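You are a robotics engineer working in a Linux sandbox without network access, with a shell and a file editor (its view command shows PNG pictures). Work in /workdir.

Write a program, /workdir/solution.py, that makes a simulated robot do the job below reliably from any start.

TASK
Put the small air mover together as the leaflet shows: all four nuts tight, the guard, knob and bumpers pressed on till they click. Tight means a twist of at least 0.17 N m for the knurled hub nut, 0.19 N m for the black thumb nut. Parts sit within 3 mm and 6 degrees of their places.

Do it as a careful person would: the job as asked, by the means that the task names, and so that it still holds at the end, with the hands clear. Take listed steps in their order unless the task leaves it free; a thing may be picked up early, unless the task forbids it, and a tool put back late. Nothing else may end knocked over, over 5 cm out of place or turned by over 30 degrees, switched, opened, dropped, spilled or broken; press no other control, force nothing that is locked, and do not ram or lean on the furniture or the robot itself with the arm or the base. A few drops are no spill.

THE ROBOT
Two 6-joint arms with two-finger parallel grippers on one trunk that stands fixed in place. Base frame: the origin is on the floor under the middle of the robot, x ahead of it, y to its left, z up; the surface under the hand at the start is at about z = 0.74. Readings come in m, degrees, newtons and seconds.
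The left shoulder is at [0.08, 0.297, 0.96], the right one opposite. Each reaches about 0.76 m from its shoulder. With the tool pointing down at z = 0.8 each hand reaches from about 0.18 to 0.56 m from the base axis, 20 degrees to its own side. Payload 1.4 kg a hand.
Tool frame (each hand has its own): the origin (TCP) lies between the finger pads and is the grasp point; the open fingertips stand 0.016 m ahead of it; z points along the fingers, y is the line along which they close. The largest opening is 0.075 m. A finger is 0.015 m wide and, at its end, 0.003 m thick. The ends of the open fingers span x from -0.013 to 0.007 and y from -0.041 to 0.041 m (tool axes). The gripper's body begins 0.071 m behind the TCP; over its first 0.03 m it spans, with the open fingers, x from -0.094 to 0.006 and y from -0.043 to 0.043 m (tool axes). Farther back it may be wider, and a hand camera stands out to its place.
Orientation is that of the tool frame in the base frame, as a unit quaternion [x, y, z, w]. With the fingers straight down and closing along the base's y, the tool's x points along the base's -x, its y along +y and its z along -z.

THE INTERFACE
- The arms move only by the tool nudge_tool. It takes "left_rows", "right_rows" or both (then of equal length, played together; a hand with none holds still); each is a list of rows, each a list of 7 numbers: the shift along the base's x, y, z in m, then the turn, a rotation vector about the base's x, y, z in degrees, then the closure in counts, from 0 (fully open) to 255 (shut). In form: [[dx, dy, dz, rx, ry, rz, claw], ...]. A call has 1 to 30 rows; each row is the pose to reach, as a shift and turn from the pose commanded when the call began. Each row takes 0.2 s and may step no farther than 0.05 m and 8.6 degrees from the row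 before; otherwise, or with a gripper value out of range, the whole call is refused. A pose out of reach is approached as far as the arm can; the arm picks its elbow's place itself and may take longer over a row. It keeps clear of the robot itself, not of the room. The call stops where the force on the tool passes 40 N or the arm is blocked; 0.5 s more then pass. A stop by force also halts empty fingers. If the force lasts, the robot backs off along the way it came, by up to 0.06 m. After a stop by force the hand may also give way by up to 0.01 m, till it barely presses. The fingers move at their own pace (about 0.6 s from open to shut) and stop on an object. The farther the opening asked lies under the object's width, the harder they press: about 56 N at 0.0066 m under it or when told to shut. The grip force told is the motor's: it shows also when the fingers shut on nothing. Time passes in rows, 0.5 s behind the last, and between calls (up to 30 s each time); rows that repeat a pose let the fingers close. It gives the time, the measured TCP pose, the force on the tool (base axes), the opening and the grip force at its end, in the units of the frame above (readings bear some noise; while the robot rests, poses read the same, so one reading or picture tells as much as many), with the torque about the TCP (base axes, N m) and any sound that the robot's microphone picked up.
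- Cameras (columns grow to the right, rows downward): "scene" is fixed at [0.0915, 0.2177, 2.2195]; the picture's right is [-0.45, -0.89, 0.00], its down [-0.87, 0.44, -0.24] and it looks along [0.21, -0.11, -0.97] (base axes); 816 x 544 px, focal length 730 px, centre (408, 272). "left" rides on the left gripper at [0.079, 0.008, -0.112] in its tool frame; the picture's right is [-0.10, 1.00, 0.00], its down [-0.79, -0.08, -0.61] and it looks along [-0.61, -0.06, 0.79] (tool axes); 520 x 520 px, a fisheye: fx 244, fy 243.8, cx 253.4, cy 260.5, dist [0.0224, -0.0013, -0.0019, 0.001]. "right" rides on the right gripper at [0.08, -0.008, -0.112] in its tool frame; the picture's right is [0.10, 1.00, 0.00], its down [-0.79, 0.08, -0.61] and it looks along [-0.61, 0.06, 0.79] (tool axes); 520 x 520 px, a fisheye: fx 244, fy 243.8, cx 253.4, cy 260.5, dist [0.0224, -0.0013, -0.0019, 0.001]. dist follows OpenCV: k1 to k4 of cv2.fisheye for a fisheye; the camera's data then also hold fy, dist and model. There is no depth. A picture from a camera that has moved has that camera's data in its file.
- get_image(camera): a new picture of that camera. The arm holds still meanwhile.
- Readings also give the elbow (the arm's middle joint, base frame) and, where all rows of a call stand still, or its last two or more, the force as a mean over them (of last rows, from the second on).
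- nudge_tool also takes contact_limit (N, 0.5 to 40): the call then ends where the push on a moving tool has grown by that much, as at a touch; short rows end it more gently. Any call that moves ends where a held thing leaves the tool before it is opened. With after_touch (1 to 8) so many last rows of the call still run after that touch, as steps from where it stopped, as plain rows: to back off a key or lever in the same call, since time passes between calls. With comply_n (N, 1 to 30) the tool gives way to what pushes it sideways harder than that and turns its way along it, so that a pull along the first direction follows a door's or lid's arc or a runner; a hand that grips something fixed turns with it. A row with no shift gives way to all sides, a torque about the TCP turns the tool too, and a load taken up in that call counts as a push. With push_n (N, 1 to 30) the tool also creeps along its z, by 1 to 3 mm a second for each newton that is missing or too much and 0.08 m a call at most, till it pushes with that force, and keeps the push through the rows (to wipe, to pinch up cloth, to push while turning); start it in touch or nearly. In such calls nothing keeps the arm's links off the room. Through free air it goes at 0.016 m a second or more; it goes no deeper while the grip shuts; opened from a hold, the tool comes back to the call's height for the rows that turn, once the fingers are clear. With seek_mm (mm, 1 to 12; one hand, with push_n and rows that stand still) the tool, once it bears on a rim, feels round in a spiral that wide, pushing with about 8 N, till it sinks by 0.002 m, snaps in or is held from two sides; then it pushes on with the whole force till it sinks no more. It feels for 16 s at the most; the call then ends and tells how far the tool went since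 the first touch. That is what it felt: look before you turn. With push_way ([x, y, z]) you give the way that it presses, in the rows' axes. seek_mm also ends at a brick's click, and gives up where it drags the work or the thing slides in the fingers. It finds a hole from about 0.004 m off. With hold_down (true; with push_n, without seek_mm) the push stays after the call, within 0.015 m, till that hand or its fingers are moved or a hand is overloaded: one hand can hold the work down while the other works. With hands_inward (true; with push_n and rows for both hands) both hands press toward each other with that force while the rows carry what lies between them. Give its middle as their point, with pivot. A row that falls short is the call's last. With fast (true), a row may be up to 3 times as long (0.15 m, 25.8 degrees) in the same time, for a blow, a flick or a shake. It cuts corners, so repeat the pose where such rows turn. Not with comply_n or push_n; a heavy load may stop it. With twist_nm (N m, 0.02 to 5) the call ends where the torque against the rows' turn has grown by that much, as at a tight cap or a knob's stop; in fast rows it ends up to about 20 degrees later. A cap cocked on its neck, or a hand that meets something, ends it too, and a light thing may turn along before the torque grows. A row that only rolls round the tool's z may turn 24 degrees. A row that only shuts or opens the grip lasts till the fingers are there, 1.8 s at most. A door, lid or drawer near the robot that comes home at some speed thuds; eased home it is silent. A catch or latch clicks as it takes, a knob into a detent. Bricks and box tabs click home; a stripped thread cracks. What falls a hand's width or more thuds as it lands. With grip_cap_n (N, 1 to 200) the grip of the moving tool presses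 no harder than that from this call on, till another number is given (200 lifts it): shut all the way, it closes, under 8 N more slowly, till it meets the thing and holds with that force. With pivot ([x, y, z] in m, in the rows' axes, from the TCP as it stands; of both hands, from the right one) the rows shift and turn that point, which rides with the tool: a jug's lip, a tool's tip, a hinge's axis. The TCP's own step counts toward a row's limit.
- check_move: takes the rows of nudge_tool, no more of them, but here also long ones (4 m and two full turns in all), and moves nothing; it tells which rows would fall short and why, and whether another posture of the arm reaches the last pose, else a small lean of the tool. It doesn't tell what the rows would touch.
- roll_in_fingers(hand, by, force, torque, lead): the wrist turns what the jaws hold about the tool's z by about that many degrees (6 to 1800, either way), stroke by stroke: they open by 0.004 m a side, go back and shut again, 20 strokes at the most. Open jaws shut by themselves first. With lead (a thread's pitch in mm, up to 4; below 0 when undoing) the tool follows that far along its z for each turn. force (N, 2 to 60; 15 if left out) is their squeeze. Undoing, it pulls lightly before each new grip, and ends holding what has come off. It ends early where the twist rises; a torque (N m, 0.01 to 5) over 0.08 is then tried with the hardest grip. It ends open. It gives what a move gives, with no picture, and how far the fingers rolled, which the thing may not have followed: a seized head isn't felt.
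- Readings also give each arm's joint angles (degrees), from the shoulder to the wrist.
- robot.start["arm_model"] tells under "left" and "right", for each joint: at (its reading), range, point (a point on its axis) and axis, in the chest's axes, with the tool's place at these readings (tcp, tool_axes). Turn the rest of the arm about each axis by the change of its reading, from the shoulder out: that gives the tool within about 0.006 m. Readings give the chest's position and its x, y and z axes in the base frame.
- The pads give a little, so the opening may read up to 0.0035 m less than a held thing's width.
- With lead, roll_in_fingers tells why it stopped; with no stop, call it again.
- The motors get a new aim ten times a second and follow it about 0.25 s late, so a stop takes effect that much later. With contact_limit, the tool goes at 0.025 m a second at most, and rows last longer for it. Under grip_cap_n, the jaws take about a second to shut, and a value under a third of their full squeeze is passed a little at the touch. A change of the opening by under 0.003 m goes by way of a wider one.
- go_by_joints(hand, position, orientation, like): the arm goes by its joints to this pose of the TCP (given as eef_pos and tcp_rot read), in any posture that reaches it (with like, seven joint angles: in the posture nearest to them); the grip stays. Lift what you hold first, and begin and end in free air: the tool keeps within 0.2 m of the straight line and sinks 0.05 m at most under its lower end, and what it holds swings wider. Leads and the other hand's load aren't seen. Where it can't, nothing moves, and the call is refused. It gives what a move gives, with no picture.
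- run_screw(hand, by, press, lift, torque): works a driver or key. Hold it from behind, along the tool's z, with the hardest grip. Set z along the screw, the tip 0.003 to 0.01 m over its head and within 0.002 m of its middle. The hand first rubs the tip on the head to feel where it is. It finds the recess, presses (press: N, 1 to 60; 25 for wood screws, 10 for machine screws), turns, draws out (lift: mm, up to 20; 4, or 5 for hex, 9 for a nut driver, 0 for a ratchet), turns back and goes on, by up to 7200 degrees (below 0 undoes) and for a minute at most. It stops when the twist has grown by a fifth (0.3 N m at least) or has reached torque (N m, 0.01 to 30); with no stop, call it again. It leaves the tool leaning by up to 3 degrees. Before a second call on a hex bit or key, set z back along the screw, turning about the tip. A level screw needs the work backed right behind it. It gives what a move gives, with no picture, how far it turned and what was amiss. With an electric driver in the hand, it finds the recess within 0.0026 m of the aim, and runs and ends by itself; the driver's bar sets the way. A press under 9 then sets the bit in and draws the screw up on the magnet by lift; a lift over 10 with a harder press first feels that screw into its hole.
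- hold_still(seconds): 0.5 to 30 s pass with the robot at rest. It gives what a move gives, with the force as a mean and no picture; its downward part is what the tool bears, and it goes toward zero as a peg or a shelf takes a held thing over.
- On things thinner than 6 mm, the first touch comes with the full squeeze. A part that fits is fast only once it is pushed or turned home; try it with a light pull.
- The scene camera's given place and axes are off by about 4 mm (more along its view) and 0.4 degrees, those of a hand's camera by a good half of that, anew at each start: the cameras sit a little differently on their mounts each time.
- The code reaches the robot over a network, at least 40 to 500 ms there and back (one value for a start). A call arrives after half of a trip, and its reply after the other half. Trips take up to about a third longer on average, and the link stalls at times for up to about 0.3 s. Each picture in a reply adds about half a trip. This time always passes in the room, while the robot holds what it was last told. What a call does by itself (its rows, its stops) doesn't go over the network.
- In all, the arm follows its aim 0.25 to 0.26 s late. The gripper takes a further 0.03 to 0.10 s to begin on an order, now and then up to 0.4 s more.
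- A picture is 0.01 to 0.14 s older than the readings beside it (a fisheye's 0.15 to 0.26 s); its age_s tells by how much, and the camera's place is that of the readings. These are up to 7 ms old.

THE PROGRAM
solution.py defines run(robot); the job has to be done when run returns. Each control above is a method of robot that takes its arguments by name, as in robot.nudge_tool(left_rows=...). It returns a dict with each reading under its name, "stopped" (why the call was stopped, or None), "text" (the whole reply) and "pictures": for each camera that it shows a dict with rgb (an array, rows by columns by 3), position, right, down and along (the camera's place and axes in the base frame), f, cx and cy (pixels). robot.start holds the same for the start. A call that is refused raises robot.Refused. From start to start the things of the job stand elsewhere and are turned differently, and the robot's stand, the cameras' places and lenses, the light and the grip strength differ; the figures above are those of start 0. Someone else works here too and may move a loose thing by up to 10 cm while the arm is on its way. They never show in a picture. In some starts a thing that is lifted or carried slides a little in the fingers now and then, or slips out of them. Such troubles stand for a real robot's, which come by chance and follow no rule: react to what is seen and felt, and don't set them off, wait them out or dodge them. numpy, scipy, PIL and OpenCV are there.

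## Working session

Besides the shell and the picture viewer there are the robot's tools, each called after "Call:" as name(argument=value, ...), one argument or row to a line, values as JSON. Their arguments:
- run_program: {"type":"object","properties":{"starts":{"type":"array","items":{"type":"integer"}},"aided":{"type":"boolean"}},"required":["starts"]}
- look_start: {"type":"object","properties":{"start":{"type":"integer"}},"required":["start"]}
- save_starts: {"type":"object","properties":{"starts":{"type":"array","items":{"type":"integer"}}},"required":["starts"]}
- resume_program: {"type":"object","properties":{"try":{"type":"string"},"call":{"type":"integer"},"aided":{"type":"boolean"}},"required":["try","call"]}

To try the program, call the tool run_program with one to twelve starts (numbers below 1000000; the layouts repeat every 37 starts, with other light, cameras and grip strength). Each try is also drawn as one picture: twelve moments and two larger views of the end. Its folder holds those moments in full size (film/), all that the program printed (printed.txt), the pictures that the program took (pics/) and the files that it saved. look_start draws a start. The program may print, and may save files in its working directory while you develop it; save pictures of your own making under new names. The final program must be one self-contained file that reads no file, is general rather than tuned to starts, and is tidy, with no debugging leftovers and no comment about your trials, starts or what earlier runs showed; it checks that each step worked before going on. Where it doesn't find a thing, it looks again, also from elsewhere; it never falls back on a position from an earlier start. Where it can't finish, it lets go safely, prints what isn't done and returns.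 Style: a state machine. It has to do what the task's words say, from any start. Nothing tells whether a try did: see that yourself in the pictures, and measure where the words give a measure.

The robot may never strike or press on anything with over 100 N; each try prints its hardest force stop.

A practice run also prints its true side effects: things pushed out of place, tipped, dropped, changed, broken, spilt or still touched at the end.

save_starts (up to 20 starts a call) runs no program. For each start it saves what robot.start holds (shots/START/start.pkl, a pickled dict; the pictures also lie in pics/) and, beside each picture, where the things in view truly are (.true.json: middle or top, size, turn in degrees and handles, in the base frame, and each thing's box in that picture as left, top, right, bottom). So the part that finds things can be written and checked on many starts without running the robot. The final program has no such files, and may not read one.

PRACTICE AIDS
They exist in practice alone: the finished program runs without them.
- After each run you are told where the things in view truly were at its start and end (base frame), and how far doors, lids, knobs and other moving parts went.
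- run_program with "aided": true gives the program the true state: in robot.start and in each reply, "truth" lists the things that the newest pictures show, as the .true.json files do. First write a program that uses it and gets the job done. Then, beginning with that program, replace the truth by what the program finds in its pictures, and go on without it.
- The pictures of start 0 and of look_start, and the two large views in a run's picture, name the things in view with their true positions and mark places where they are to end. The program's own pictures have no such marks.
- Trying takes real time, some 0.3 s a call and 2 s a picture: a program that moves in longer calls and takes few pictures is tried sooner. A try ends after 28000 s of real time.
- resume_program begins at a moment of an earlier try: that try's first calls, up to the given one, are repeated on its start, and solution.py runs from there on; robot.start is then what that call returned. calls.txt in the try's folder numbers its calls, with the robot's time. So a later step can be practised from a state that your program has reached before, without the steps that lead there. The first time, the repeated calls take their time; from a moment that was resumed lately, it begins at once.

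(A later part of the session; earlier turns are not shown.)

```bash
cd /workdir; cat src/h_states.py
```

```text
# ---------------------------------------------------------------- a part in the hand

def hold_spread(part, slide, swing, tight):
    """The covariance of a held part, in the tool's frame: it is free along the pads, and tight across them."""
    M = lever(part.local[:3, 3] - PAD)
    P = spread([slide, tight, slide], [2 * tight, swing, 2 * tight])
    if len(GRIPS[part.kind].lines) == len(LINES):
        P[3:, 3:] += np.outer(part.local[:3, 2], part.local[:3, 2]) * (swing * DEG) ** 2
    if part.kind == 'upper':
        P += spread([0, 0.2, 0], [swing, 0, swing / 1.5])
    return M @ P @ M.T


def attach(world, arm, part, hold):
    """Notes that the shut jaws have centred and squared the part."""
    local = inverse(arm.pose) @ part.pose
    spot = carried(hold, PAD[None])
    axis = local[:3, 2] * [1, 0, 1]
    R = turn(np.cross(local[:3, 2], axis / norm(axis))) @ local[:3, :3]
    if part.kind == 'grille':
        R = turn(np.cross(R @ hold[:3, 1], [0, 1, 0])) @ R
    part.local = frame(R, carried(local, spot)[0] * [1, 0, 1] - R @ spot[0])
    world.belief.reset(part, arm, arm.pose @ part.local, hold_spread(part, 0.6, 1.0, 0.3))
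    arm.held = part


def tool_for(arm, pose):
    """The tool's pose that gives the held part this pose, or the nearest one that is as good."""
    part = arm.held
    off = yaw_of(part.pose) - yaw_of(pose)
    if part.kind in PERIOD:
        off -= wrapped(off, PERIOD[part.kind])
    return pose @ upright(0, 0, 0, off) @ inverse(part.local)


def levelled(pose, height):
    return upright(*pose[:2, 3], height, yaw_of(pose))


# ---------------------------------------------------------------- the job

State = enum.Enum('State', 'SURVEY CHOOSE SEARCH ARRANGE REACH GRASP DRAG CARRY ALIGN INSERT RELEASE SCREW RECOVER FINISH')


class Assembly:
    """The state machine: each state does one step, checks it, and names the next state."""

    MOST_DRAGS, MOST_TROUBLES, MOST_LEGS = 4, 8, 30

    def __init__(self, robot):
        self.robot, self.world = robot, World(robot)
        self.shell = self.world.first('lower')
        self.seats = [Seat(kind, self.world.first(base), upright(x * MM, y * MM, rest * MM), (entry - rest) * MM, fastening)
                      for kind, base, spots, rest, entry, fastening in LEAFLET for x, y in spots]
        self.seat, self.leg, self.arm, self.wanted = self.seats[0], None, self.world.arms[0], None
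        self.shell_goal, self.settled, self.drags, self.held_gap = None, None, 0, 0.0
        self.troubles, self.legs = collections.Counter(), collections.Counter()

    def run(self, state=State.SURVEY):
        while state is not None:
            state = self.step(state)

    def step(self, state):
        try:
            return getattr(self, state.name.lower())()
        except (Trouble, self.robot.Refused) as trouble:
            print(f'{self.seat.kind}, {state.name.lower()}: {trouble}')
            self.troubles[self.seat] += 1
            return State.RECOVER if self.troubles[self.seat] <= self.MOST_TROUBLES else State.FINISH

    def loose(self, kind):
        """The parts of this kind that are in sight and not yet on their seats."""
        seated = [seat.part for seat in self.seats]
        return [b for b in self.world.things if b.kind == kind and b.root.seen and b not in seated]

    def survey(self):
        world = self.world
        for arm, post in itertools.product(world.arms, LOOKOUTS):
            world.look_from(arm, post)
        for arm, post in itertools.product(world.arms, MORE_LOOKOUTS[:len(MORE_LOOKOUTS) // 2]):
            if world.unseen():
                world.look_from(arm, post)
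        world.widen_bounds()
        return State.CHOOSE

    def choose(self):
        """Decides what has to be done next for the first open step of the leaflet."""
        if all(seat.done for seat in self.seats):
            return State.FINISH
        seat = self.seat = next(seat for seat in self.seats if not seat.done)
        self.legs[seat] += 1
        if self.legs[seat] > self.MOST_LEGS:
            return State.FINISH
        if not self.shell.seen or not (seat.part or self.loose(seat.kind)):
            self.wanted = seat.kind if self.shell.seen else 'lower'
            return State.SEARCH
        if seat.part:
            return State.SCREW
        if self.settled is None or norm(self.settled - self.shell.place) > 0.04:
            return State.ARRANGE
        for part in sorted(self.loose(seat.kind), key=lambda b: norm(b.place - seat.pose[:3, 3])):
            self.leg = plan_leg(self.world, part, seat)
            if np.isfinite(self.leg.cost):
                return State.REACH
        raise Trouble('no hand can take the part to its seat')

    def search(self):
        """Looks for what is wanted from more and more places, beginning near where it was last."""
        world = self.world
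        missing = [b.root for b in world.things if b.kind == self.wanted and not b.root.seen]
        last = max((b.place for b in missing), key=lambda place: place[0])
        for arm in sorted(world.arms, key=lambda arm: norm(arm.root - last)):
            for post in sorted(LOOKOUTS + MORE_LOOKOUTS, key=lambda post: norm(arm.post(*post)[:3, 3] - last)):
                world.look_from(arm, post)
                if any(b.seen for b in missing):
                    world.widen_bounds()
                    return State.CARRY if self.arm.held else State.CHOOSE
        self.troubles[self.seat] += self.MOST_TROUBLES // 2
        raise Trouble(f'the {self.wanted} is not to be found')

    def arrange(self):
        """Brings the lower shell within easy reach of both hands, first putting aside what is in its way."""
        world = self.world
        if self.shell_goal is None:
            self.shell_goal = plan_shell(world, [seat for seat in self.seats if not seat.done])
        way = way_between(self.shell.pose, self.shell_goal)
        blockers = in_the_way(world, self.shell, way)
        legs = (plan_stop(world, b, hold_costs(world, b, b.pose, LIFT), taken=way)
                for b in blockers + shut_off(world, self.shell, self.shell_goal))
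        if not blockers and self.drags < self.MOST_DRAGS and norm(difference(way[-1], way[0])) > 0.01:
            legs = itertools.chain(legs, [plan_drag(world, self.shell_goal)])
        self.leg = next((leg for leg in legs if np.isfinite(leg.cost)), None)
        if self.leg:
            return State.REACH
        self.shell_goal, self.settled = None, self.shell.place
        return State.CHOOSE

    def reach(self):
        """Brings the open hand over the part and sees that the part is still as planned."""
        leg, arm = self.leg, self.leg.arm
        self.arm, planned = arm, leg.part.pose
        arm.open_to(leg.grip.opening)
        self.world.travel(arm, shifted(planned @ leg.hold, (leg.overlap + 0.02) * UP))
        self.world.look(arm)
        off = difference(leg.part.pose, planned)
        return State.GRASP if leg.part.root.seen and norm(off[:3]) < 0.008 and norm(off[3:]) < 10 * DEG else State.CHOOSE

    def grasp(self):
        leg, arm, part = self.leg, self.arm, self.leg.part
        arm.move(shifted(part.pose @ leg.hold, (leg.overlap + 0.002) * UP), speed=0.012)
        if arm.steer(part.pose @ leg.hold):
            raise Trouble('the fingers met something')
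        self.world.look(arm)
        off = norm(difference(part.pose @ leg.hold, arm.pose)[:3])
        if not part.root.seen or off > 0.007:
            raise Trouble('the part is not between the fingers')
        if off > 0.002:
            arm.steer(part.pose @ leg.hold)
        arm.grip((leg.grip.width - 8) * MM, grip_cap_n=200)
        self.held_gap = arm.gap
        if not max(leg.grip.width - 5, 2) < arm.gap / MM < leg.grip.width + 3:
            self.world.belief.loosen(part, flat(3, 2))
            raise Trouble('the jaws did not shut on the part')
        if part is self.shell:
            return State.DRAG
        lift = LIFT + self.seat.depth * (part.parent is not None and part.kind != 'grille')
        attach(self.world, arm, part, leg.hold)
        arm.shift(lift * UP, 0.01)
        return State.CARRY

    def drag(self):
        arm, shell, goal = self.arm, self.shell, self.leg.seat.pose
        self.drags, self.shell_goal = self.drags + 1, None
        hold = inverse(shell.pose) @ arm.pose
        if not arm.move(*(way_between(shell.pose, goal)[1:] @ hold), speed=0.01, rest=2):
            arm.play(arm.paced([arm.toward(goal @ hold)], 0.006), 2)
        self.world.belief.reset(shell, None, levelled(arm.pose @ inverse(hold), TABLE), flat(6, 5))
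        self.let_go(0.045)
        self.world.look(arm, Belief.WIDE)
        return State.CHOOSE

    def check_hold(self):
        if abs(self.arm.gap - self.held_gap) > 0.003:
            raise Trouble('the part has slipped from the fingers')

    def carry(self):
        """Takes the held part to over its seat, or to a free place if this hold does not serve there."""
        world, arm, part, seat = self.world, self.arm, self.arm.held, self.leg.seat
        self.check_hold()
        if seat.base and not self.shell.seen:
            self.wanted = 'lower'
            return State.SEARCH
        turns = upright(0, 0, 0, np.arange(0, 6.28, PERIOD.get(part.kind, 5 * DEG)))
        tools = seat.pose @ turns @ inverse(part.local)
        costs = tool_costs(world, arm, part, tools, seat.depth + LIFT)
        if not np.isfinite(costs.min()):
            self.leg.seat = self.spare_seat()
            return State.CARRY
        world.travel(arm, shifted(tools[costs.argmin()], (seat.depth + max(LIFT, 0.35 * part.shape.radius)) * UP))
        self.check_hold()
        return State.ALIGN

    def spare_seat(self):
        """A free place on the table for the held part."""
        arm, part = self.arm, self.arm.held
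        poses = free_poses(self.world, part)
        if part.kind not in PERIOD:
            poses = (poses[:, None] @ upright(0, 0, 0, np.arange(0, 6.28, 45 * DEG))).reshape(-1, 4, 4)
        costs = tool_costs(self.world, arm, part, poses @ inverse(part.local), LIFT) + 3 * norm(poses[:, :3, 3] - part.place)
        if part.kind == 'grille' or not np.isfinite(costs).any():
            raise Trouble('this hold serves neither at the seat nor on the table')
        return Seat(part.kind, None, poses[costs.argmin()])

    def watch(self, slide, swing, schedule=Belief.NARROW):
        """Looks at the held part, allowing that it has moved in the fingers by about so much (mm, degrees)."""
        part = self.arm.held
        self.check_hold()
        self.world.belief.loosen(part, hold_spread(part, slide, swing, 0.1))
        self.world.look(self.arm, schedule)

    def align(self):
        """Lowers the part to just over its seat, looking and correcting until it lines up."""
        arm, part, seat = self.arm, self.arm.held, self.leg.seat
        planned = seat.pose
        self.watch(1.5, 3, Belief.WIDE)
        for _ in range(4):
            off = difference(seat.pose, planned)
            if seat.base and (not self.shell.seen or norm(off[:3]) > 0.015 or norm(off[3:]) > 10 * DEG):
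                return State.CARRY
            arm.play(arm.paced([arm.toward(shifted(tool_for(arm, seat.pose), (seat.depth + 0.011) * UP))], 0.008))
            if seat.base is None:
                return State.INSERT
            arm.shift((seat.depth + 0.003) * UP - seat.miss(part), 0.008, 2)
            self.watch(0.3, 0.7)
            lean, yaw = seat.skew(part)
            if (norm(seat.miss(part)[:2]) < 0.002 and lean < min(3 * DEG, 0.004 / part.shape.radius)
                    and abs(yaw) < min(3 * DEG, 0.0012 / part.shape.radius)):
                break
        return State.INSERT

    def lower_to(self, height):
        """Takes the part down toward this height over its seat, making up sideways at the outset."""
        arm, miss = self.arm, self.leg.seat.miss(self.arm.held)
        first = shifted(arm.aim, [-miss[0], -miss[1], -0.002])
        arm.play([first] + arm.paced([first, shifted(arm.aim, height * UP - miss)], 0.006)[1:], 1)
        return self.leg.seat.miss(self.arm.held)[2]

    def insert(self):
        """Sets the part in: first through the mouth of its seat, feeling for it if need be, then home."""
        arm, part, seat = self.arm, self.arm.held, self.leg.seat
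        if seat.base is None:
            self.lower_to(-0.002)
            return State.RELEASE
        clicks, rim = arm.clicks, max(seat.depth - 0.0035, seat.depth / 2)
        if self.lower_to(seat.depth - 0.007) > rim and arm.clicks == clicks:
            arm.play([arm.aim] * 2, push_n=8, seek_mm=4, push_way=[0, 0, -1])
            self.watch(0.5, 1)
            if seat.miss(part)[2] > rim and arm.clicks == clicks:
                raise Trouble('the part does not enter its seat')
        if seat.fastening == 'press':
            for _ in range(9):
                if arm.clicks == clicks and arm.told('wrist_force')[2] < 26:
                    arm.shift(-0.003 * UP, 0.004, 1)
            if arm.clicks == clicks:
                raise Trouble('the part does not click home')
            return State.RELEASE
        arm.shift(-max(seat.miss(part)[2] + 0.003, 0) * UP, 0.006, 1)
        self.watch(0.3, 1)
        if seat.miss(part)[2] > min(0.003, rim):
            arm.shift(-0.005 * UP, 0.003, 1)
            self.watch(0.5, 1)
        if seat.miss(part)[2] > min(0.003, rim) or norm(seat.miss(part)[:2]) > 0.0025:
            raise Trouble('the part does not go down on its seat')
        return State.RELEASE

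    def let_go(self, lift):
        """Takes the strain off the hand, opens it a little and lifts it."""
        arm = self.arm
        arm.relax()
        arm.play([arm.aim])
        arm.grip(arm.gap + 0.013, grip_cap_n=200)
        arm.held = None
        arm.shift(lift * UP, 0.012, 2)

    def release(self):
        """Lets go of the part and sees that it stays where it was put."""
        world, arm, part, seat = self.world, self.arm, self.arm.held, self.leg.seat
        self.check_hold()
        pose = levelled(part.pose, seat.pose[2, 3])
        world.belief.reset(part, seat.base, pose, spread([1, 1, 2], [1, 1, 2]) if seat.base else flat(2, 2))
        world.belief.loosen(self.shell, flat(1, 0.5))
        self.let_go(self.leg.overlap + 0.02)
        world.look(arm)
        if seat.base is None:
            return State.CHOOSE
        if self.shell.seen and part.match < 0.3:
            world.lose(part)
            raise Trouble('the part has not stayed on its seat')
        if norm(seat.miss(part)) > 0.0035 or max(np.abs(seat.skew(part))) > 6 * DEG:
            raise Trouble('the part sits askew')
        world.belief.reset(part, seat.base, levelled(part.pose, seat.pose[2, 3]), spread(0.4, 0.3))
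        seat.part, seat.done = part, seat.fastening != 'screw'
        return State.CHOOSE

    def screw(self):
        """Runs a nut down with light, quick strokes and tightens it with the full grip."""
        world, seat, nut = self.world, self.seat, self.seat.part
        grip, (length, pitch) = GRIPS[nut.kind], THREADS[nut.kind]
        arm, tilt, first, last = plan_strokes(world, nut, shifted(seat.pose, -length * UP))
        self.arm = arm

        def sunk():
            return min(length, pitch * seat.turned / 360)

        def tools(lines):
            return shifted(seat.pose, -sunk() * UP) @ hold_pose(grip, tilt, 90, lines)

        def line():
            x, y, _ = arm.pose[:3, 1] @ seat.pose[:3, :3]
            return (first + last) / 2 + wrapped(np.arctan2(-y, -x) / DEG - (first + last) / 2, 360)

        def swing(end, step, sink=0.0, **options):
            start, count = line(), int(abs(end - line()) / step) + 1
            share = np.arange(1, count + 1) / count
            poses = shifted(tools(start + (end - start) * share), -sink * np.outer(share, UP))
            return arm.play(arm.reading_for(poses), 1, **options), start - line()

        def stroke(end, step, squeeze, twist):
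            arm.grip(0, grip_cap_n=squeeze)
            if abs(arm.gap / MM - grip.width + 1) > 3.5:
                raise Trouble('the jaws did not shut on the nut')
            stopped, angle = swing(end, step, 0.0015, twist_nm=twist, fast=step > 8)
            seat.turned += angle
            arm.relax()
            arm.grip(grip.opening)
            return stopped, angle

        arm.open_to(grip.opening)
        world.travel(arm, shifted(tools(first), 0.028 * UP))
        world.look(arm)
        if not self.shell.seen or norm(difference(tools(first), arm.pose)[:2]) > 0.012:
            return State.CHOOSE
        arm.move(tools(first), speed=0.008)
        quick, snug = 20 - 12 * np.sin(tilt), False
        for count in itertools.count(1):
            if snug:
                stopped, angle = stroke(max(last, first - 70), 3, 200, 0.27)
                if stopped and seat.turned > 0.6 * 360 * length / pitch:
                    break
                snug = False
            else:
                snug = stroke(last, quick, 15, 0.15)[0]
            swing(first, quick, fast=True)
            nut.local = levelled(nut.local, seat.local[2, 3] - sunk())
            if seat.turned > 2 * 360 * length / pitch or count > 100:
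                seat.turned = 0.0
                raise Trouble('the nut does not come tight')
            if count % 3 == 0:
                world.belief.loosen(self.shell, flat(1.5, 1))
                world.look(arm)
                if not self.shell.seen:
                    raise Trouble('the shell has moved')
        arm.shift(0.03 * UP, 0.012, 2)
        nut.local = levelled(nut.local, seat.local[2, 3] - length)
        world.belief.loosen(nut, spread([0, 0, 2], 0))
        world.belief.loosen(self.shell, flat(1.5, 1))
        world.look(arm)
        seat.done = True
        return State.CHOOSE

    def recover(self):
        """Backs the hand out of the trouble; a part that is still held is tried again."""
        arm = self.arm
        if arm.held and abs(arm.gap - self.held_gap) > 0.003:
            self.world.lose(arm.held)
            arm.held = None
        if arm.held:
            arm.relax()
            arm.shift((self.leg.seat.depth + 0.015) * UP, 0.008, 1)
            return State.CARRY
        self.let_go(0.04)
        self.world.look(arm, Belief.WIDE)
        return State.CHOOSE

    def finish(self):
        """Puts down what is still held, takes the hands away and tells what is left undone."""
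        arm = self.arm
        with contextlib.suppress(Trouble, self.robot.Refused):
            if arm.held:
                self.leg.seat = self.spare_seat()
                self.carry()
                self.align()
                self.insert()
                self.release()
        for arm in self.world.arms:
            with contextlib.suppress(Trouble, self.robot.Refused):
                self.world.park(arm)
        left = [seat.kind + ' (not tight)' * bool(seat.part) for seat in self.seats if not seat.done]
        print('Not done: ' + ', '.join(left) if left else 'The air mover is assembled.')


def run(robot):
    Assembly(robot).run()
```

```bash
cd /workdir/dev; cat s.sh c.sh; ls ../runs | tail -30; for s in 2 3; do echo == $s; ./s.sh 015 $s | cut -c1-210; done
```

```text
#!/bin/bash
# usage: s.sh run start [grep-out pattern]
grep -v '^  #' /workdir/runs/$1_start$2/out.txt | grep -v -E "${3:-REACH $|CARRY $|CHOOSE $|RECOVER $}" | sed -E 's/ +/ /g; s/\[ /[/g; s/ cpu[0-4] / /; s/^@ //; s/([0-9]\.[0-9])[0-9]+( |\])/\1\2/g' | cut -c1-170
#!/bin/bash
# usage: c.sh run start from to
awk -v a=$3 -v b=$4 '/^  #/{n=substr($1,2)+0} n>=a && n<=b' /workdir/runs/$1_start$2/out.txt | sed -E "s/ +/ /g; s/\[ /[/g; s/([0-9]\.[0-9])[0-9]+( |\])/\1\2/g; s/'//g; s/grip_cap_n/cap/; s/fast: True/fast/; s/\.0 / /g" | cut -c1-${5:-165}
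008_start1
009_start1
010_start1
011_start1
012_start1
013_start1
014_start0
014_start1
014_start10
014_start11
014_start2
014_start3
014_start4
014_start5
014_start6
014_start7
014_start8
014_start9
015_start0
015_start1
015_start10
015_start12
015_start14
015_start2
015_start3
015_start4
015_start5
015_start7
015_start8
015_start9
== 2
/workdir/runs/015_start2 False
0-46 t0+133 cpu45 mount SURVEY unseen [] bounds [0.3 -0.5 0.6 0.4]
46-46 t133+0 mount ARRANGE nut r0 cost 4.3 from [0.4 -0.0] to [0.3 -0.2 ] dyaw -0
48-54 t143+12 mount GRASP gap 23.2
55-57 t158+4 mount ALIGN miss [0.0 -0.2 13.3] skew [0.2 0. ] m0.61/37
57-58 t162+2 mount INSERT miss [0.7 0.1 -0.8] skew [0.1 0. ] m0.61/37
58-62 t164+6 mount RELEASE miss [0.8 0.1 0.0] skew [0. 0.] m0.78/50 TRUE [225.6 149.5 0. ] yaw 45 tilt 0
62-62 t169+0 mount ARRANGE nut l0 cost 3.9 from [0.3 0.0] to [0.3 0.1] dyaw -0
65-70 t181+10 mount GRASP gap 24.6
71-73 t193+3 mount ALIGN miss [0.7 -0.6 14.2 ] skew [0.7 0. ] m0.61/44
73-74 t196+2 mount INSERT miss [0.8 -0.4 -1.2] skew [0.6 0. ] m0.61/44
74-78 t198+5 mount RELEASE miss [1.0 -0.2 0. ] skew [0. 0.] m0.85/50 TRUE [241.1 -164.0 0. ] yaw -112 tilt 0
78-78 t203+0 mount ARRANGE lower r30 cost 1.3 from [0.5 -0.0] to [0.4 -0.0] dyaw 45
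81-86 t214+10 mount GRASP gap 4.4
86-92 t223+13 mount DRAG off [0.0 0.1] -3 seen True m0.75
92-92 t236+0 mount ARRANGE 
92-92 t236+0 mount CHOOSE mount l30 cost 5.1 from [0.4 0.1] to seat dyaw -141
95-101 t250+11 mount GRASP gap 18.6
102-106 t264+6 mount ALIGN miss [1.0 -0.5 29.4] skew [0.3 0. ] m0.81/38
mount, insert: the part does not enter its seat
106-109 t270+21 mount INSERT BAD miss [2.6 -1.7 27.4] skew [4.8 0. ] m0.79/39
111-113 t298+3 mount ALIGN miss [-2.7 -0.8 10.2] skew [0.6 0. ] m0.80/43
113-114 t301+2 mount INSERT miss [-0.3 -0.2 1.2] skew [0.8 0. ] m0.80/43
114-118 t303+5 mount RELEASE miss [1.7 -1.0 0.0] skew [0.0 0. ] m0.83/51 TRUE [-121.4 -47.9 0. ] yaw 16 tilt 0
118-118 t308+0 mount CHOOSE mount l30 cost 4.9 from [0.5 0.0] to seat dyaw 165
120-125 t311+10 mount GRASP gap 18.7
126-133 t324+11 mount ALIGN miss [1.9 0.0 31.9] skew [0.4 0. ] m0.80/42
133-138 t335+15 mount INSERT miss [-1.0 1.7 0.4] skew [0.6 0. ] m0.72/35
138-142 t350+6 mount RELEASE miss [-0.8 1.4 0. ] skew [0.0 0. ] m0.83/42 TRUE [-0.8 42.2 7. ] yaw 10 tilt 0
142-142 t356+0 mount CHOOSE mount l20 cost 3.4 from [0.4 0.3] to seat dyaw -141
144-149 t362+9 mount GRASP gap 18.1
150-154 t375+6 mount ALIGN miss [-0.0 1.7 26.1] skew [1.6 0. ] m0.77/38
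154-159 t381+11 mount INSERT miss [-0.5 0.2 -0.4] skew [0.9 0. ] m0.68/26
159-163 t392+6 mount RELEASE miss [-0.5 0.1 0. ] skew [0.2 0. ] m0.75/35 TRUE [-36.2 -20.5 7. ] yaw -150 tilt 0
163-163 t398+0 mount CHOOSE mount l10 cost 3.0 from [0.3 0.4 ] to seat dyaw -141
165-171 t404+10 mount GRASP gap 17.8
172-176 t419+6 mount ALIGN miss [0.2 1.5 25.4] skew [0.2 0. ] m0.78/38
176-179 t424+5 mount INSERT miss [-0.3 0.1 -1.0] skew [0.8 0. ] m0.63/29
179-183 t430+7 mount RELEASE miss [-0.4 0.4 0. ] skew [0.1 0. ] m0.80/41 TRUE [36.4 -21.4 7. ] yaw -153 tilt 0
183-183 t436+0 motor CHOOSE motor r10 cost 0.3 from [0.4 -0.2] to seat dyaw 163
186-192 t446+11 motor GRASP gap 7.4
193-197 t461+6 motor ALIGN miss [-0.7 0.0 12.8] skew [0.7 0.2] m0.68/162
197-200 t466+5 motor INSERT miss [-0.7 -0.4 1.2] skew [0.2 0.1 ] m0.63/135
200-204 t472+8 motor RELEASE miss [-0.1 0.0 0. ] skew [0.1 -0.0] m0.67/130 TRUE [-1.0 -0.1 21. ] yaw 0 tilt 0
204-204 t479+0 impeller CHOOSE impeller r20 cost 0.8 from [0.5 -0.2] to seat dyaw 100
206-211 t484+9 impeller GRASP gap 23.5
212-216 t497+6 impeller ALIGN miss [-0.9 -0.1 39.2] skew [1.0 0. ] m0.81/185
216-219 t503+6 impeller INSERT miss [0.7 0.8 -1.0] skew [1.0 0. ] m0.81/180
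219-223 t509+7 impeller RELEASE miss [0.7 0.6 0. ] skew [0.2 0. ] m0.84/202 TRUE [-1.4 0.2 49. ] yaw 153 tilt 0
223-223 t516+0 hub nut CHOOSE hub nut r20 cost 1.4 from [0.3 -0.0] to seat dyaw 99
225-227 t522+5 hub nut SEARCH 
227-227 t527+0 hub nut CHOOSE hub nut r20 cost 1.4 from [0.3 -0.0] to seat dyaw 99
229-231 t533+5 hub nut SEARCH 
231-231 t538+0 hub nut CHOOSE hub nut r20 cost 1.4 from [0.3 -0.0] to seat dyaw 99
233-235 t543+5 hub nut SEARCH 
235-235 t549+0 hub nut CHOOSE hub nut r20 cost 1.4 from [0.3 -0.0] to seat dyaw 99
237-239 t554+6 hub nut SEARCH 
239-239 t560+0 hub nut CHOOSE hub nut r20 cost 1.4 from [0.3 -0.0] to seat dyaw 99
241-243 t566+6 hub nut SEARCH 
243-243 t572+0 hub nut CHOOSE hub nut r20 cost 1.4 from [0.3 -0.0] to seat dyaw 99
245-247 t578+5 hub nut SEARCH 
247-247 t583+0 hub nut CHOOSE hub nut r20 cost 1.4 from [0.3 -0.0] to seat dyaw 99
249-251 t588+5 hub nut SEARCH 
251-251 t594+0 hub nut CHOOSE hub nut r20 cost 1.4 from [0.3 -0.0] to seat dyaw 99
253-258 t599+12 hub nut GRASP gap 23.2
259-263 t614+6 hub nut ALIGN miss [0.3 0.4 6.3] skew [0.1 0. ] m0.61/37
263-266 t620+6 hub nut INSERT miss [1.0 1.3 -1.6] skew [0.1 0. ] m0.59/35
266-270 t626+8 hub nut RELEASE miss [0.9 1.1 -0. ] skew [0.5 0. ] m0.62/42 TRUE [-0.6 -0.4 79. ] yaw -4 tilt 0
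LIMIT
Not done: hub nut (not tight), knob, capacitor, grille
270-271 t633+7 hub nut FINISH 
END calls 271 real 1175 cpu 139
== 3
/workdir/runs/015_start3 False
0-52 t0+122 cpu46 mount SURVEY unseen [] bounds [0.2 -0.6 0.8 0.3]
52-52 t122+0 mount ARRANGE 
52-52 t122+0 mount CHOOSE mount r0 cost 2.9 from [0.3 -0.0] to seat dyaw 89
54-59 t133+7 mount GRASP gap 18.7
60-64 t144+4 mount ALIGN miss [1.7 -0.7 27.7] skew [0.5 0. ] m0.79/38
64-67 t148+4 mount INSERT miss [-0.9 -0.2 -0.5 ] skew [0.3 0. ] m0.75/31
67-71 t152+4 mount RELEASE miss [-1.0 -0.2 0. ] skew [0.0 0. ] m0.83/40 TRUE [-0.8 41.9 7. ] yaw 164 tilt 0
71-71 t157+0 mount CHOOSE mount r10 cost 3.0 from [0.3 -0.0] to seat dyaw 89
73-78 t161+7 mount GRASP gap 17.9
79-92 t170+14 mount ALIGN miss [-2.0 -0.3 27.7] skew [0.1 0. ] m0.76/36
92-97 t185+8 mount INSERT miss [0.2 0.3 -0.6] skew [2.7 0. ] m0.77/29
97-101 t193+4 mount RELEASE miss [0.0 0.1 0. ] skew [0.2 0. ] m0.81/41 TRUE [-36.6 -22.3 7. ] yaw 79 tilt 0
101-101 t197+0 mount CHOOSE mount l10 cost 7.4 from [0.5 0.2] to [0.4 0.0] dyaw 0
104-109 t206+7 mount GRASP gap 18.4
110-112 t216+3 mount ALIGN miss [1.5 1.6 9.5] skew [0.5 0. ] m0.75/39
112-113 t218+2 mount INSERT miss [0.6 -0.6 0.8] skew [0.4 0. ] m0.75/39
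113-117 t220+4 mount RELEASE miss [1.1 -0.0 0. ] skew [0. 0.] m0.83/50 TRUE [184.2 100.4 0. ] yaw -16 tilt 0
117-117 t224+0 mount CHOOSE mount r10 cost 3.2 from [0.4 0.0] to seat dyaw 99
120-125 t234+7 mount GRASP gap 17.9
126-130 t244+4 mount ALIGN miss [-0.1 0.2 26.9] skew [0.7 0. ] m0.72/36
130-135 t248+9 mount INSERT miss [-0.7 -0.1 -0.0] skew [1.6 0. ] m0.66/28
135-139 t258+5 mount RELEASE miss [-0.8 -0.2 0. ] skew [0.1 0. ] m0.80/41 TRUE [36.4 -21.8 7. ] yaw -53 tilt 0
139-139 t262+0 motor CHOOSE motor r10 cost 0.3 from [0.3 -0.5] to seat dyaw 24
141-146 t268+6 motor GRASP gap 7.4
147-151 t278+4 motor ALIGN miss [0.9 0.1 14.0] skew [0.0 -0.1] m0.70/165
151-154 t282+3 motor INSERT miss [-0.9 -0.3 1.1] skew [0.1 0.1 ] m0.65/137
154-158 t286+5 motor RELEASE miss [-0.3 -0.4 -0. ] skew [0.1 -0.0] m0.66/137 TRUE [-0.0 -1.6 21. ] yaw -120 tilt 0
158-158 t290+0 impeller CHOOSE impeller r10 cost 0.3 from [0.4 -0.3] to seat dyaw 92
160-165 t294+8 impeller GRASP gap 25.0
166-170 t305+4 impeller ALIGN miss [-0.6 0.3 36.6] skew [0.1 0. ] m0.82/181
170-173 t309+5 impeller INSERT miss [1.4 0.7 -1.3] skew [0.3 0. ] m0.80/171
173-177 t314+5 impeller RELEASE miss [1.4 0.7 0. ] skew [0.6 0. ] m0.84/187 TRUE [-1.3 -1.1 49. ] yaw 19 tilt 0
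177-177 t319+0 hub nut CHOOSE hub nut r10 cost 0.7 from [0.3 -0.3] to seat dyaw 88
179-185 t323+8 hub nut GRASP gap 22.9
186-199 t335+16 cpu5 hub nut ALIGN miss [-6.3 -1.8 3.5] skew [0.2 0. ] m0.67/33
hub nut, insert: the part does not go down on its seat
199-204 t351+22 hub nut INSERT BAD miss [4.5 2.7 -2.6] skew [3.2 0. ] m0.81/30
206-219 t377+16 cpu5 hub nut ALIGN miss [-4.8 -1.1 3.5] skew [0.0 0. ] m0.69/32
219-224 t393+22 hub nut INSERT miss [0.9 1.0 -1.5] skew [2.2 0. ] m0.73/32
hub nut, release: the part has not stayed on its seat
224-228 t415+5 hub nut RELEASE BAD miss [1.5 1.7 -79.8] skew [0.6 0. ] m0.11/43 TRUE [-17.2 24.3 50. ] yaw 97 tilt 178
hub nut, search: the hub nut is not to be found
232-333 t425+216 cpu58 hub nut SEARCH BAD 
SKIP hub nut
LIMIT
Not done: knob, capacitor, grille
336-337 t645+2 hub nut FINISH 
END calls 337 real 1365 cpu 164
```

View /workdir/start0/pics/000_scene.png

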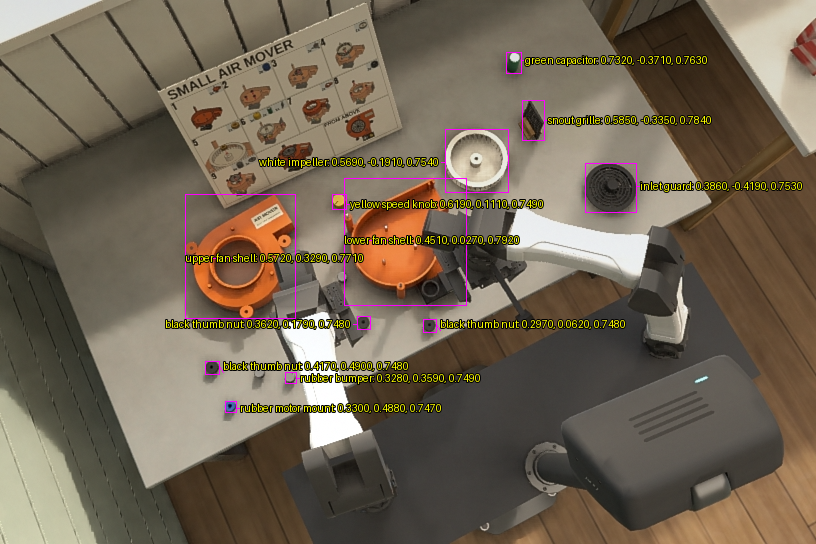

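```bash
cd /workdir/dev; for s in 8 9; do echo == $s; ./s.sh 015 $s 'REACH $|CARRY $|CHOOSE $|RECOVER $|GRASP gap' | cut -c1-150; done
```

```text
== 8
/workdir/runs/015_start8 False
0-22 t0+57 cpu23 mount SURVEY unseen [] bounds [0.3 -0.5 0.7 0.4]
22-22 t57+0 cpu8 mount ARRANGE 
22-22 t57+0 mount CHOOSE mount l38 cost 8.0 from [0.5 0.1] to seat dyaw -90
32-36 t86+4 mount ALIGN miss [-1.0 1.0 22.7] skew [0.9 0. ] m0.62/39
36-39 t90+4 mount INSERT miss [-1.3 1.4 0.5] skew [1.2 0. ] m0.62/35
39-43 t94+5 mount RELEASE miss [-0.9 1.0 0. ] skew [0.0 0. ] m0.83/44 TRUE [-0.5 41.7 7. ] yaw -44 tilt 0
43-43 t99+0 mount CHOOSE mount l30 cost 4.8 from [0.4 0.2] to seat dyaw -90
52-56 t116+4 mount ALIGN miss [-0.7 0.8 24.6] skew [0.6 0. ] m0.79/41
56-59 t120+4 mount INSERT miss [0.2 0.1 -0.4] skew [0.8 0. ] m0.00/0
59-63 t124+5 mount RELEASE miss [0.3 -0.0 0. ] skew [0.0 0. ] m0.81/22 TRUE [-36.5 -21.3 7. ] yaw 81 tilt 0
63-63 t129+0 mount CHOOSE mount l38 cost 7.0 from [0.4 0.3] to seat dyaw -90
71-75 t147+4 mount ALIGN miss [0.6 0.5 26.0] skew [0.2 0. ] m0.63/42
75-80 t151+17 mount INSERT miss [-0.4 0.7 -0.4] skew [0.4 0. ] m0.62/38
80-84 t168+4 mount RELEASE miss [-0.2 0.6 0. ] skew [0.0 0. ] m0.80/44 TRUE [36.5 -21.3 7. ] yaw -98 tilt 0
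84-84 t172+0 motor CHOOSE motor r20 cost 0.8 from [0.4 -0.3] to seat dyaw -160
94-98 t193+4 motor ALIGN miss [-0.1 -1.7 13.1] skew [0.3 -0.2] m0.65/176
98-101 t198+4 motor INSERT miss [-1.2 -0.4 0.9] skew [0.9 -0.2] m0.63/149
101-105 t201+6 motor RELEASE miss [-1.0 -0.5 0. ] skew [0.0 -0.4] m0.71/144 TRUE [-0.4 -0.3 21. ] yaw 119 tilt 0
105-105 t207+0 impeller CHOOSE impeller r30 cost 2.2 from [0.6 -0.3] to seat dyaw 152
114-121 t223+8 impeller ALIGN miss [1.0 -0.1 40.3] skew [0.1 0. ] m0.76/224
impeller, insert: the part does not go down on its seat
121-126 t232+24 impeller INSERT BAD miss [3.0 1.0 -1.5] skew [3.5 0. ] m0.67/206
128-132 t261+5 impeller ALIGN miss [-0.5 1.0 37.5 ] skew [1.0 0. ] m0.70/223
132-135 t266+5 impeller INSERT miss [1.2 0.7 -1.1] skew [0.7 0. ] m0.68/209
135-139 t270+6 impeller RELEASE miss [0.9 0.5 0. ] skew [0.2 0. ] m0.84/216 TRUE [-0.5 -1.3 49. ] yaw -155 tilt 0
139-139 t277+0 hub nut CHOOSE hub nut r20 cost 1.2 from [0.3 -0.2] to seat dyaw 150
147-160 t292+17 cpu5 hub nut ALIGN miss [-5.1 -2.4 5.8] skew [0.3 0. ] m0.50/35
160-163 t309+4 hub nut INSERT miss [2.1 0.7 0.4] skew [1.2 0. ] m0.57/33
163-167 t313+5 hub nut RELEASE miss [2.1 0.8 0. ] skew [0.2 0. ] m0.48/40 TRUE [-0.5 -0.3 79. ] yaw -125 tilt 0
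hub nut, screw: the jaws did not shut on the nut
167-205 t318+78 hub nut SCREW BAD turned 1108 z -3.2 m0.6 TRUE [-0.5 -0.3 76. ] yaw -45 tilt 0
209-264 t400+110 cpu5 hub nut SCREW turned 2530 z -7.0 m0.7 TRUE [-0.5 -0.3 72. ] yaw -170 tilt 0
264-264 t510+0 knob CHOOSE knob r0 cost 2.3 from [0.3 -0.1 ] to seat dyaw -108
272-276 t527+5 knob ALIGN miss [-0.6 -0.8 12. ] skew [0.8 -0.1] m0.73/35
276-281 t532+8 knob INSERT miss [-1.3 0.8 -2.5] skew [1.3 -0.2] m0.73/35
281-285 t539+4 knob RELEASE miss [-1.3 0.4 0. ] skew [0.0 1.7] m0.79/37 TRUE [69.5 -116.3 34. ] yaw 2 tilt 0
285-285 t543+0 capacitor CHOOSE capacitor r59 cost 9.5 from [0.7 -0.4] to [0.5 -0.3] dyaw -0
293-295 t558+2 capacitor ALIGN miss [4.0 0.0 15.8 ] skew [1.2 0. ] m0.81/42
295-296 t560+2 capacitor INSERT miss [-2.9 0.1 -0.8] skew [0.3 0. ] m0.81/42
296-300 t562+4 capacitor RELEASE miss [-2.9 0.2 0.0] skew [0.0 0. ] m0.80/51 TRUE [260.5 11.7 0. ] yaw -84 tilt 0
300-300 t566+0 capacitor CHOOSE capacitor r10 cost 0.8 from [0.5 -0.3] to seat dyaw -99
308-312 t582+5 capacitor ALIGN miss [0.4 -0.8 18.7] skew [0.4 0. ] m0.74/92
312-315 t586+4 capacitor INSERT miss [-0.9 -0.2 -0.1] skew [0.6 0. ] m0.76/75
315-319 t591+5 capacitor RELEASE miss [-0.7 -0.1 0. ] skew [0.0 0. ] m0.83/76 TRUE [21.5 -116.3 16. ] yaw -83 tilt 0
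319-319 t596+0 grille CHOOSE grille r38 cost 4.3 from [0.6 -0.4] to seat dyaw -180
327-331 t610+4 grille ALIGN miss [1.5 -0.0 42.0] skew [0.7 -0.1] m0.00/0
331-334 t614+5 grille INSERT miss [0.6 0.2 -1.1 ] skew [0.8 -0.3] m0.00/0
334-338 t619+5 grille RELEASE miss [0.7 0.2 0. ] skew [0.0 -0.1] m0.76/39 TRUE [125.5 53.7 7. ] yaw 0 tilt 0
LIMIT
The air mover is assembled.
338-339 t624+5 grille FINISH 
END calls 339 real 1447 cpu 103
== 9
/workdir/runs/015_start9 False
0-44 t0+103 cpu37 mount SURVEY unseen [] bounds [0.3 -0.5 0.7 0.5]
44-44 t103+0 cpu6 mount ARRANGE mount l0 cost 4.1 from [0.4 0.1] to [0.4 0.1] dyaw -0
53-55 t126+3 mount ALIGN miss [0.0 -0.8 11.5] skew [0.1 0. ] m0.79/37
55-56 t128+2 mount INSERT miss [-2.4 -0.2 0.4] skew [0.6 0. ] m0.79/37
56-60 t130+4 mount RELEASE miss [-2.3 -0.0 0.0] skew [0. 0.] m0.85/50 TRUE [-184.5 -65.3 0. ] yaw 130 tilt 0
60-60 t134+0 mount ARRANGE lower r20 cost 0.7 from [0.5 -0. ] to [0.4 0.0] dyaw 0
68-74 t150+8 mount DRAG off [6.6 -5.9] 0 seen True m0.73
74-74 t158+0 mount ARRANGE nut l38 cost 5.9 from [0.6 0.0] to [0.5 0.2] dyaw 0
84-86 t181+2 mount ALIGN miss [0.2 -1.1 14.6] skew [0.0 0. ] m0.85/47
86-87 t184+2 mount INSERT miss [2.4 0.0 -1.1] skew [0.3 0. ] m0.85/47
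87-91 t185+4 mount RELEASE miss [2.2 0.3 0. ] skew [0. 0.] m0.85/52 TRUE [-174.3 46.1 0. ] yaw 77 tilt 0
91-91 t189+0 mount ARRANGE 
91-91 t189+0 mount CHOOSE mount l20 cost 3.5 from [0.4 0.1] to seat dyaw -75
99-103 t201+4 mount ALIGN miss [-0.4 0.2 26.5] skew [0.6 0. ] m0.75/39
103-108 t205+22 mount INSERT miss [-0.1 0.1 -0.1] skew [1.6 0. ] m0.79/32
108-112 t228+4 mount RELEASE miss [-0.2 0.2 0. ] skew [0.1 0. ] m0.84/41 TRUE [0.6 42.0 7. ] yaw 126 tilt 0
112-112 t232+0 mount CHOOSE mount l10 cost 2.9 from [0.3 0.3] to seat dyaw -89
120-124 t246+4 mount ALIGN miss [-0.0 -0.2 27.2] skew [0.4 0. ] m0.83/38
124-127 t250+4 mount INSERT miss [-0.1 0.3 -0.9] skew [0.4 0. ] m0.75/29
127-131 t255+5 mount RELEASE miss [-0.2 0.6 0. ] skew [0.1 0. ] m0.82/42 TRUE [-36.4 -20.2 7. ] yaw 23 tilt 0
131-131 t259+0 mount CHOOSE mount l10 cost 3.1 from [0.3 0.5] to seat dyaw -89
140-150 t277+13 mount ALIGN miss [-0.4 -0.4 29.6 ] skew [0.5 0. ] m0.84/36
150-153 t290+4 mount INSERT miss [1.2 -0.4 -1.4] skew [0.5 0. ] m0.78/23
153-157 t294+5 mount RELEASE miss [0.5 -0.4 0. ] skew [0.2 0. ] m0.83/42 TRUE [37.5 -20.5 7. ] yaw 165 tilt 0
157-157 t299+0 motor CHOOSE motor r20 cost 0.9 from [0.4 -0.2] to seat dyaw -74
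167-174 t319+8 motor ALIGN miss [-0.4 0.2 13.3] skew [0.3 -0.0] m0.67/183
174-177 t327+4 motor INSERT miss [-0.7 -0.6 1.4] skew [0.2 0.1] m0.64/165
177-181 t331+5 motor RELEASE miss [-0.9 -0.9 0. ] skew [0.2 0.1] m0.70/148 TRUE [-0.0 0.0 21. ] yaw -120 tilt 0
181-181 t336+0 impeller CHOOSE impeller r30 cost 2.2 from [0.6 -0.2] to seat dyaw 30
190-197 t352+8 impeller ALIGN miss [-0.1 0.4 39.9] skew [0.2 0. ] m0.69/202
197-200 t360+5 impeller INSERT miss [1.2 1.6 -1.7] skew [0.6 0. ] m0.68/192
200-204 t365+6 impeller RELEASE miss [0.9 1.2 0. ] skew [0.1 0. ] m0.83/207 TRUE [-0.0 0.1 49. ] yaw 46 tilt 0
204-204 t371+0 hub nut CHOOSE hub nut r20 cost 1.4 from [0.5 -0.3] to seat dyaw 31
212-219 t386+8 hub nut ALIGN miss [-1.1 -0.9 7.3] skew [0.0 0. ] m0.51/32
hub nut, insert: the part does not go down on its seat
219-224 t395+22 hub nut INSERT BAD miss [2.1 2.3 -1.5] skew [1.7 0. ] m0.51/33
226-233 t421+8 hub nut ALIGN miss [-0.2 0.3 10.4] skew [1.0 0. ] m0.54/32
hub nut, insert: the part does not go down on its seat
233-238 t429+7 hub nut INSERT BAD miss [-1.7 -0.7 2.4] skew [2.2 0. ] m0.52/33
240-253 t440+17 cpu5 hub nut ALIGN miss [-5.2 -3.6 1.6] skew [1.5 0. ] m0.53/30
hub nut, insert: the part does not go down on its seat
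253-258 t457+22 hub nut INSERT BAD miss [3.6 3.4 -3.3] skew [1.5 0. ] m0.52/31
SKIP hub nut
Not done: hub nut, knob, capacitor, grille
268-268 t498+0 knob CHOOSE knob l52 cost 9.7 from [0.7 0.1] to [0.4 0.3] dyaw 30
270-270 t504+0 knob CHOOSE knob l52 cost 9.5 from [0.7 0.1] to [0.4 0.2] dyaw 28
278-280 t516+2 knob ALIGN miss [-0.3 -1.2 12.2] skew [0.2 -0.1] m0.69/26
280-281 t519+2 knob INSERT miss [4.1 0.0 0.1] skew [0.8 0.2] m0.69/26
281-285 t521+4 knob RELEASE miss [5.2 -0.7 0.1] skew [0.0 -13.7] m0.77/41 TRUE [-173.4 -19.8 0. ] yaw 33 tilt 0
285-285 t524+0 knob CHOOSE knob l10 cost 2.1 from [0.4 0.2] to seat dyaw -15
287-287 t529+0 knob CHOOSE knob l10 cost 2.1 from [0.4 0.2] to seat dyaw -27
295-299 t543+4 knob ALIGN miss [0.5 -0.9 11.7] skew [1.4 -0. ] m0.78/34
299-304 t547+7 knob INSERT miss [-1.0 0.2 -2.3] skew [1.5 -0.1] m0.78/34
304-308 t554+4 knob RELEASE miss [-0.6 0.4 0. ] skew [0.2 3.9 ] m0.80/40 TRUE [69.9 -116.1 34. ] yaw 8 tilt 0
308-308 t558+0 capacitor CHOOSE capacitor r20 cost 1.3 from [0.5 -0.4] to seat dyaw -89
317-327 t578+12 cpu5 capacitor ALIGN miss [-1.0 -0.9 22.7] skew [0.1 0. ] m0.78/90
327-330 t590+4 capacitor INSERT miss [-0.6 -0.2 -0.4] skew [0.3 0. ] m0.76/68
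330-334 t595+6 capacitor RELEASE miss [-0.6 -0.4 0. ] skew [0.2 0. ] m0.83/82 TRUE [21.8 -116.3 16. ] yaw -177 tilt 0
334-334 t601+0 grille CHOOSE grille r30 cost 2.2 from [0.6 -0.3] to seat dyaw -180
343-347 t616+4 grille ALIGN miss [0.5 0.3 41.4] skew [0.5 -0.0] m0.00/0
347-350 t621+5 grille INSERT miss [-0.4 -0.0 0.7] skew [0.8 -0.1] m0.00/0
350-354 t625+6 grille RELEASE miss [-0.3 -0.0 0. ] skew [0.2 0.3] m0.82/35 TRUE [126.8 52.8 7. ] yaw -0 tilt 0
LIMIT
The air mover is assembled.
354-355 t631+5 grille FINISH 
END calls 355 real 1379 cpu 137
```

```bash
cd /workdir/dev; for s in 10 12; do echo == $s; ./s.sh 015 $s 'REACH $|CARRY $|CHOOSE $|RECOVER $|GRASP gap' | cut -c1-150; done
```

```text
== 10
/workdir/runs/015_start10 False
0-61 t0+146 cpu49 mount SURVEY unseen [] bounds [0.3 -0.6 0.7 0.4]
61-61 t146+0 mount ARRANGE hub nut r0 cost 4.4 from [0.4 -0.1] to [0.4 -0.2] dyaw -0
69-71 t168+3 mount ALIGN miss [3. 0.1 9.8] skew [0.4 0. ] m0.53/36
71-72 t171+2 mount INSERT miss [-1.8 0.0 -0.3] skew [0.1 0. ] m0.53/36
72-76 t173+4 mount RELEASE miss [-1.7 -0.2 -0.0] skew [0. 0.] m0.71/43 TRUE [244.9 137.5 0. ] yaw -127 tilt 0
76-76 t177+0 mount ARRANGE lower r30 cost 1.5 from [0.6 -0.1] to [0.5 -0.1] dyaw 0
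82-88 t189+11 mount DRAG off [4.9 -2.0] -2 seen True m0.75
88-88 t200+0 mount ARRANGE 
88-88 t200+0 mount CHOOSE mount r20 cost 3.4 from [0.4 0.0] to seat dyaw 175
96-100 t216+5 mount ALIGN miss [0.1 0.1 27.5] skew [0.3 0. ] m0.71/38
100-105 t220+10 mount INSERT miss [-0.2 -0.2 0.0] skew [0.6 0. ] m0.73/29
105-109 t230+6 mount RELEASE miss [0.0 -0.1 0. ] skew [0.1 0. ] m0.82/40 TRUE [-0.2 40.9 7. ] yaw -138 tilt 0
109-109 t236+0 mount CHOOSE mount l0 cost 7.7 from [0.4 0.3] to [0.4 0.0] dyaw -0
118-120 t256+3 mount ALIGN miss [0.5 -0.2 11.2] skew [0.2 0. ] m0.80/38
120-121 t258+2 mount INSERT miss [-1.2 0.3 0.1] skew [0.3 0. ] m0.80/38
121-125 t260+5 mount RELEASE miss [-1.2 1.2 0.0] skew [0. 0.] m0.84/49 TRUE [134.7 -217.2 0. ] yaw 41 tilt 0
125-125 t265+0 mount CHOOSE mount r20 cost 3.5 from [0.4 0.0] to seat dyaw -136
134-138 t287+5 mount ALIGN miss [0.2 -0.2 26.3] skew [0.7 0. ] m0.68/40
138-141 t292+4 mount INSERT miss [-0.2 -0.2 -0.4] skew [0.9 0. ] m0.73/30
141-145 t296+5 mount RELEASE miss [-0.3 -0.2 -0. ] skew [0.2 0. ] m0.81/43 TRUE [-35.9 -21.3 7. ] yaw 2 tilt 0
145-145 t301+0 mount CHOOSE mount l38 cost 7.7 from [0.6 0.3] to seat dyaw 175
154-167 t325+17 mount ALIGN miss [-5.8 2.1 26.4] skew [0.7 0. ] m0.73/40
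mount, insert: the part does not enter its seat
167-170 t342+20 mount INSERT BAD miss [0.4 -4.0 26.9] skew [6.2 0. ] m0.66/35
172-176 t367+5 mount ALIGN miss [-0.7 0.1 27.0] skew [1.3 0. ] m0.70/41
mount, insert: the part does not enter its seat
176-179 t372+20 mount INSERT BAD miss [-0.6 0.8 24.5] skew [4.5 0. ] m0.67/40
181-194 t396+17 mount ALIGN miss [-1.6 2.2 24.8] skew [0.8 0. ] m0.67/40
mount, insert: the part does not go down on its seat
194-199 t414+14 mount INSERT BAD miss [-0.5 2.7 0.6] skew [2.1 0. ] m0.00/0
Not done: mount, motor, impeller, hub nut, knob, capacitor, grille
199-208 t428+20 mount FINISH 
END calls 208 real 935 cpu 93
== 12
/workdir/runs/015_start12 False
0-56 t0+134 cpu46 mount SURVEY unseen [] bounds [0.3 -0.6 0.8 0.3]
56-56 t134+0 mount ARRANGE nut r0 cost 4.2 from [0.3 -0.1] to [0.4 -0.3 ] dyaw -0
64-66 t155+3 mount ALIGN miss [0.8 0.1 9.5] skew [0.1 0. ] m0.62/36
66-67 t158+2 mount INSERT miss [-2.3 -0.5 -0.7] skew [0.3 0. ] m0.62/36
67-71 t160+4 mount RELEASE miss [-2.4 -0.4 0.0] skew [0. 0.] m0.82/48 TRUE [-145.8 47.1 0. ] yaw 172 tilt 0
71-71 t164+0 mount ARRANGE lower r20 cost 1.4 from [0.5 -0.1] to [0.4 -0.1 ] dyaw -0
77-83 t176+10 mount DRAG off [8.4 -4.8] -3 seen True m0.74
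83-83 t187+0 mount ARRANGE 
83-83 t187+0 mount CHOOSE mount l20 cost 3.5 from [0.4 0.0] to seat dyaw 69
92-105 t210+15 mount ALIGN miss [2. -1.3 32.7] skew [0.1 0. ] m0.80/39
105-108 t225+5 mount INSERT miss [-1.2 1.0 0.6] skew [1.4 0. ] m0.65/26
108-112 t230+6 mount RELEASE miss [-0.8 0.7 0. ] skew [0.2 0. ] m0.81/43 TRUE [0.5 41.1 7. ] yaw 176 tilt 0
112-112 t235+0 mount CHOOSE mount l38 cost 7.0 from [0.4 0.2 ] to seat dyaw 69
120-124 t254+4 mount ALIGN miss [0.6 1.5 26.5] skew [0.2 0. ] m0.76/47
mount, insert: the part does not enter its seat
124-127 t258+20 mount INSERT BAD miss [-1.3 2.0 24.6] skew [3.4 0. ] m0.79/45
129-133 t283+4 mount ALIGN miss [1.4 -1.1 34.4] skew [0.7 0. ] m0.80/47
mount, insert: the part does not enter its seat
133-136 t287+20 mount INSERT BAD miss [1.6 -1.5 27.6] skew [7.1 0. ] m0.80/38
138-145 t312+8 mount ALIGN miss [-0.5 -0.5 27.3] skew [0.5 0. ] m0.78/49
mount, insert: the part does not enter its seat
145-148 t320+19 mount INSERT BAD miss [1.6 -3.3 27.7] skew [8.3 0. ] m0.79/47
Not done: mount, mount, motor, impeller, hub nut, knob, capacitor, grille
148-157 t339+18 mount FINISH 
END calls 157 real 724 cpu 79
```

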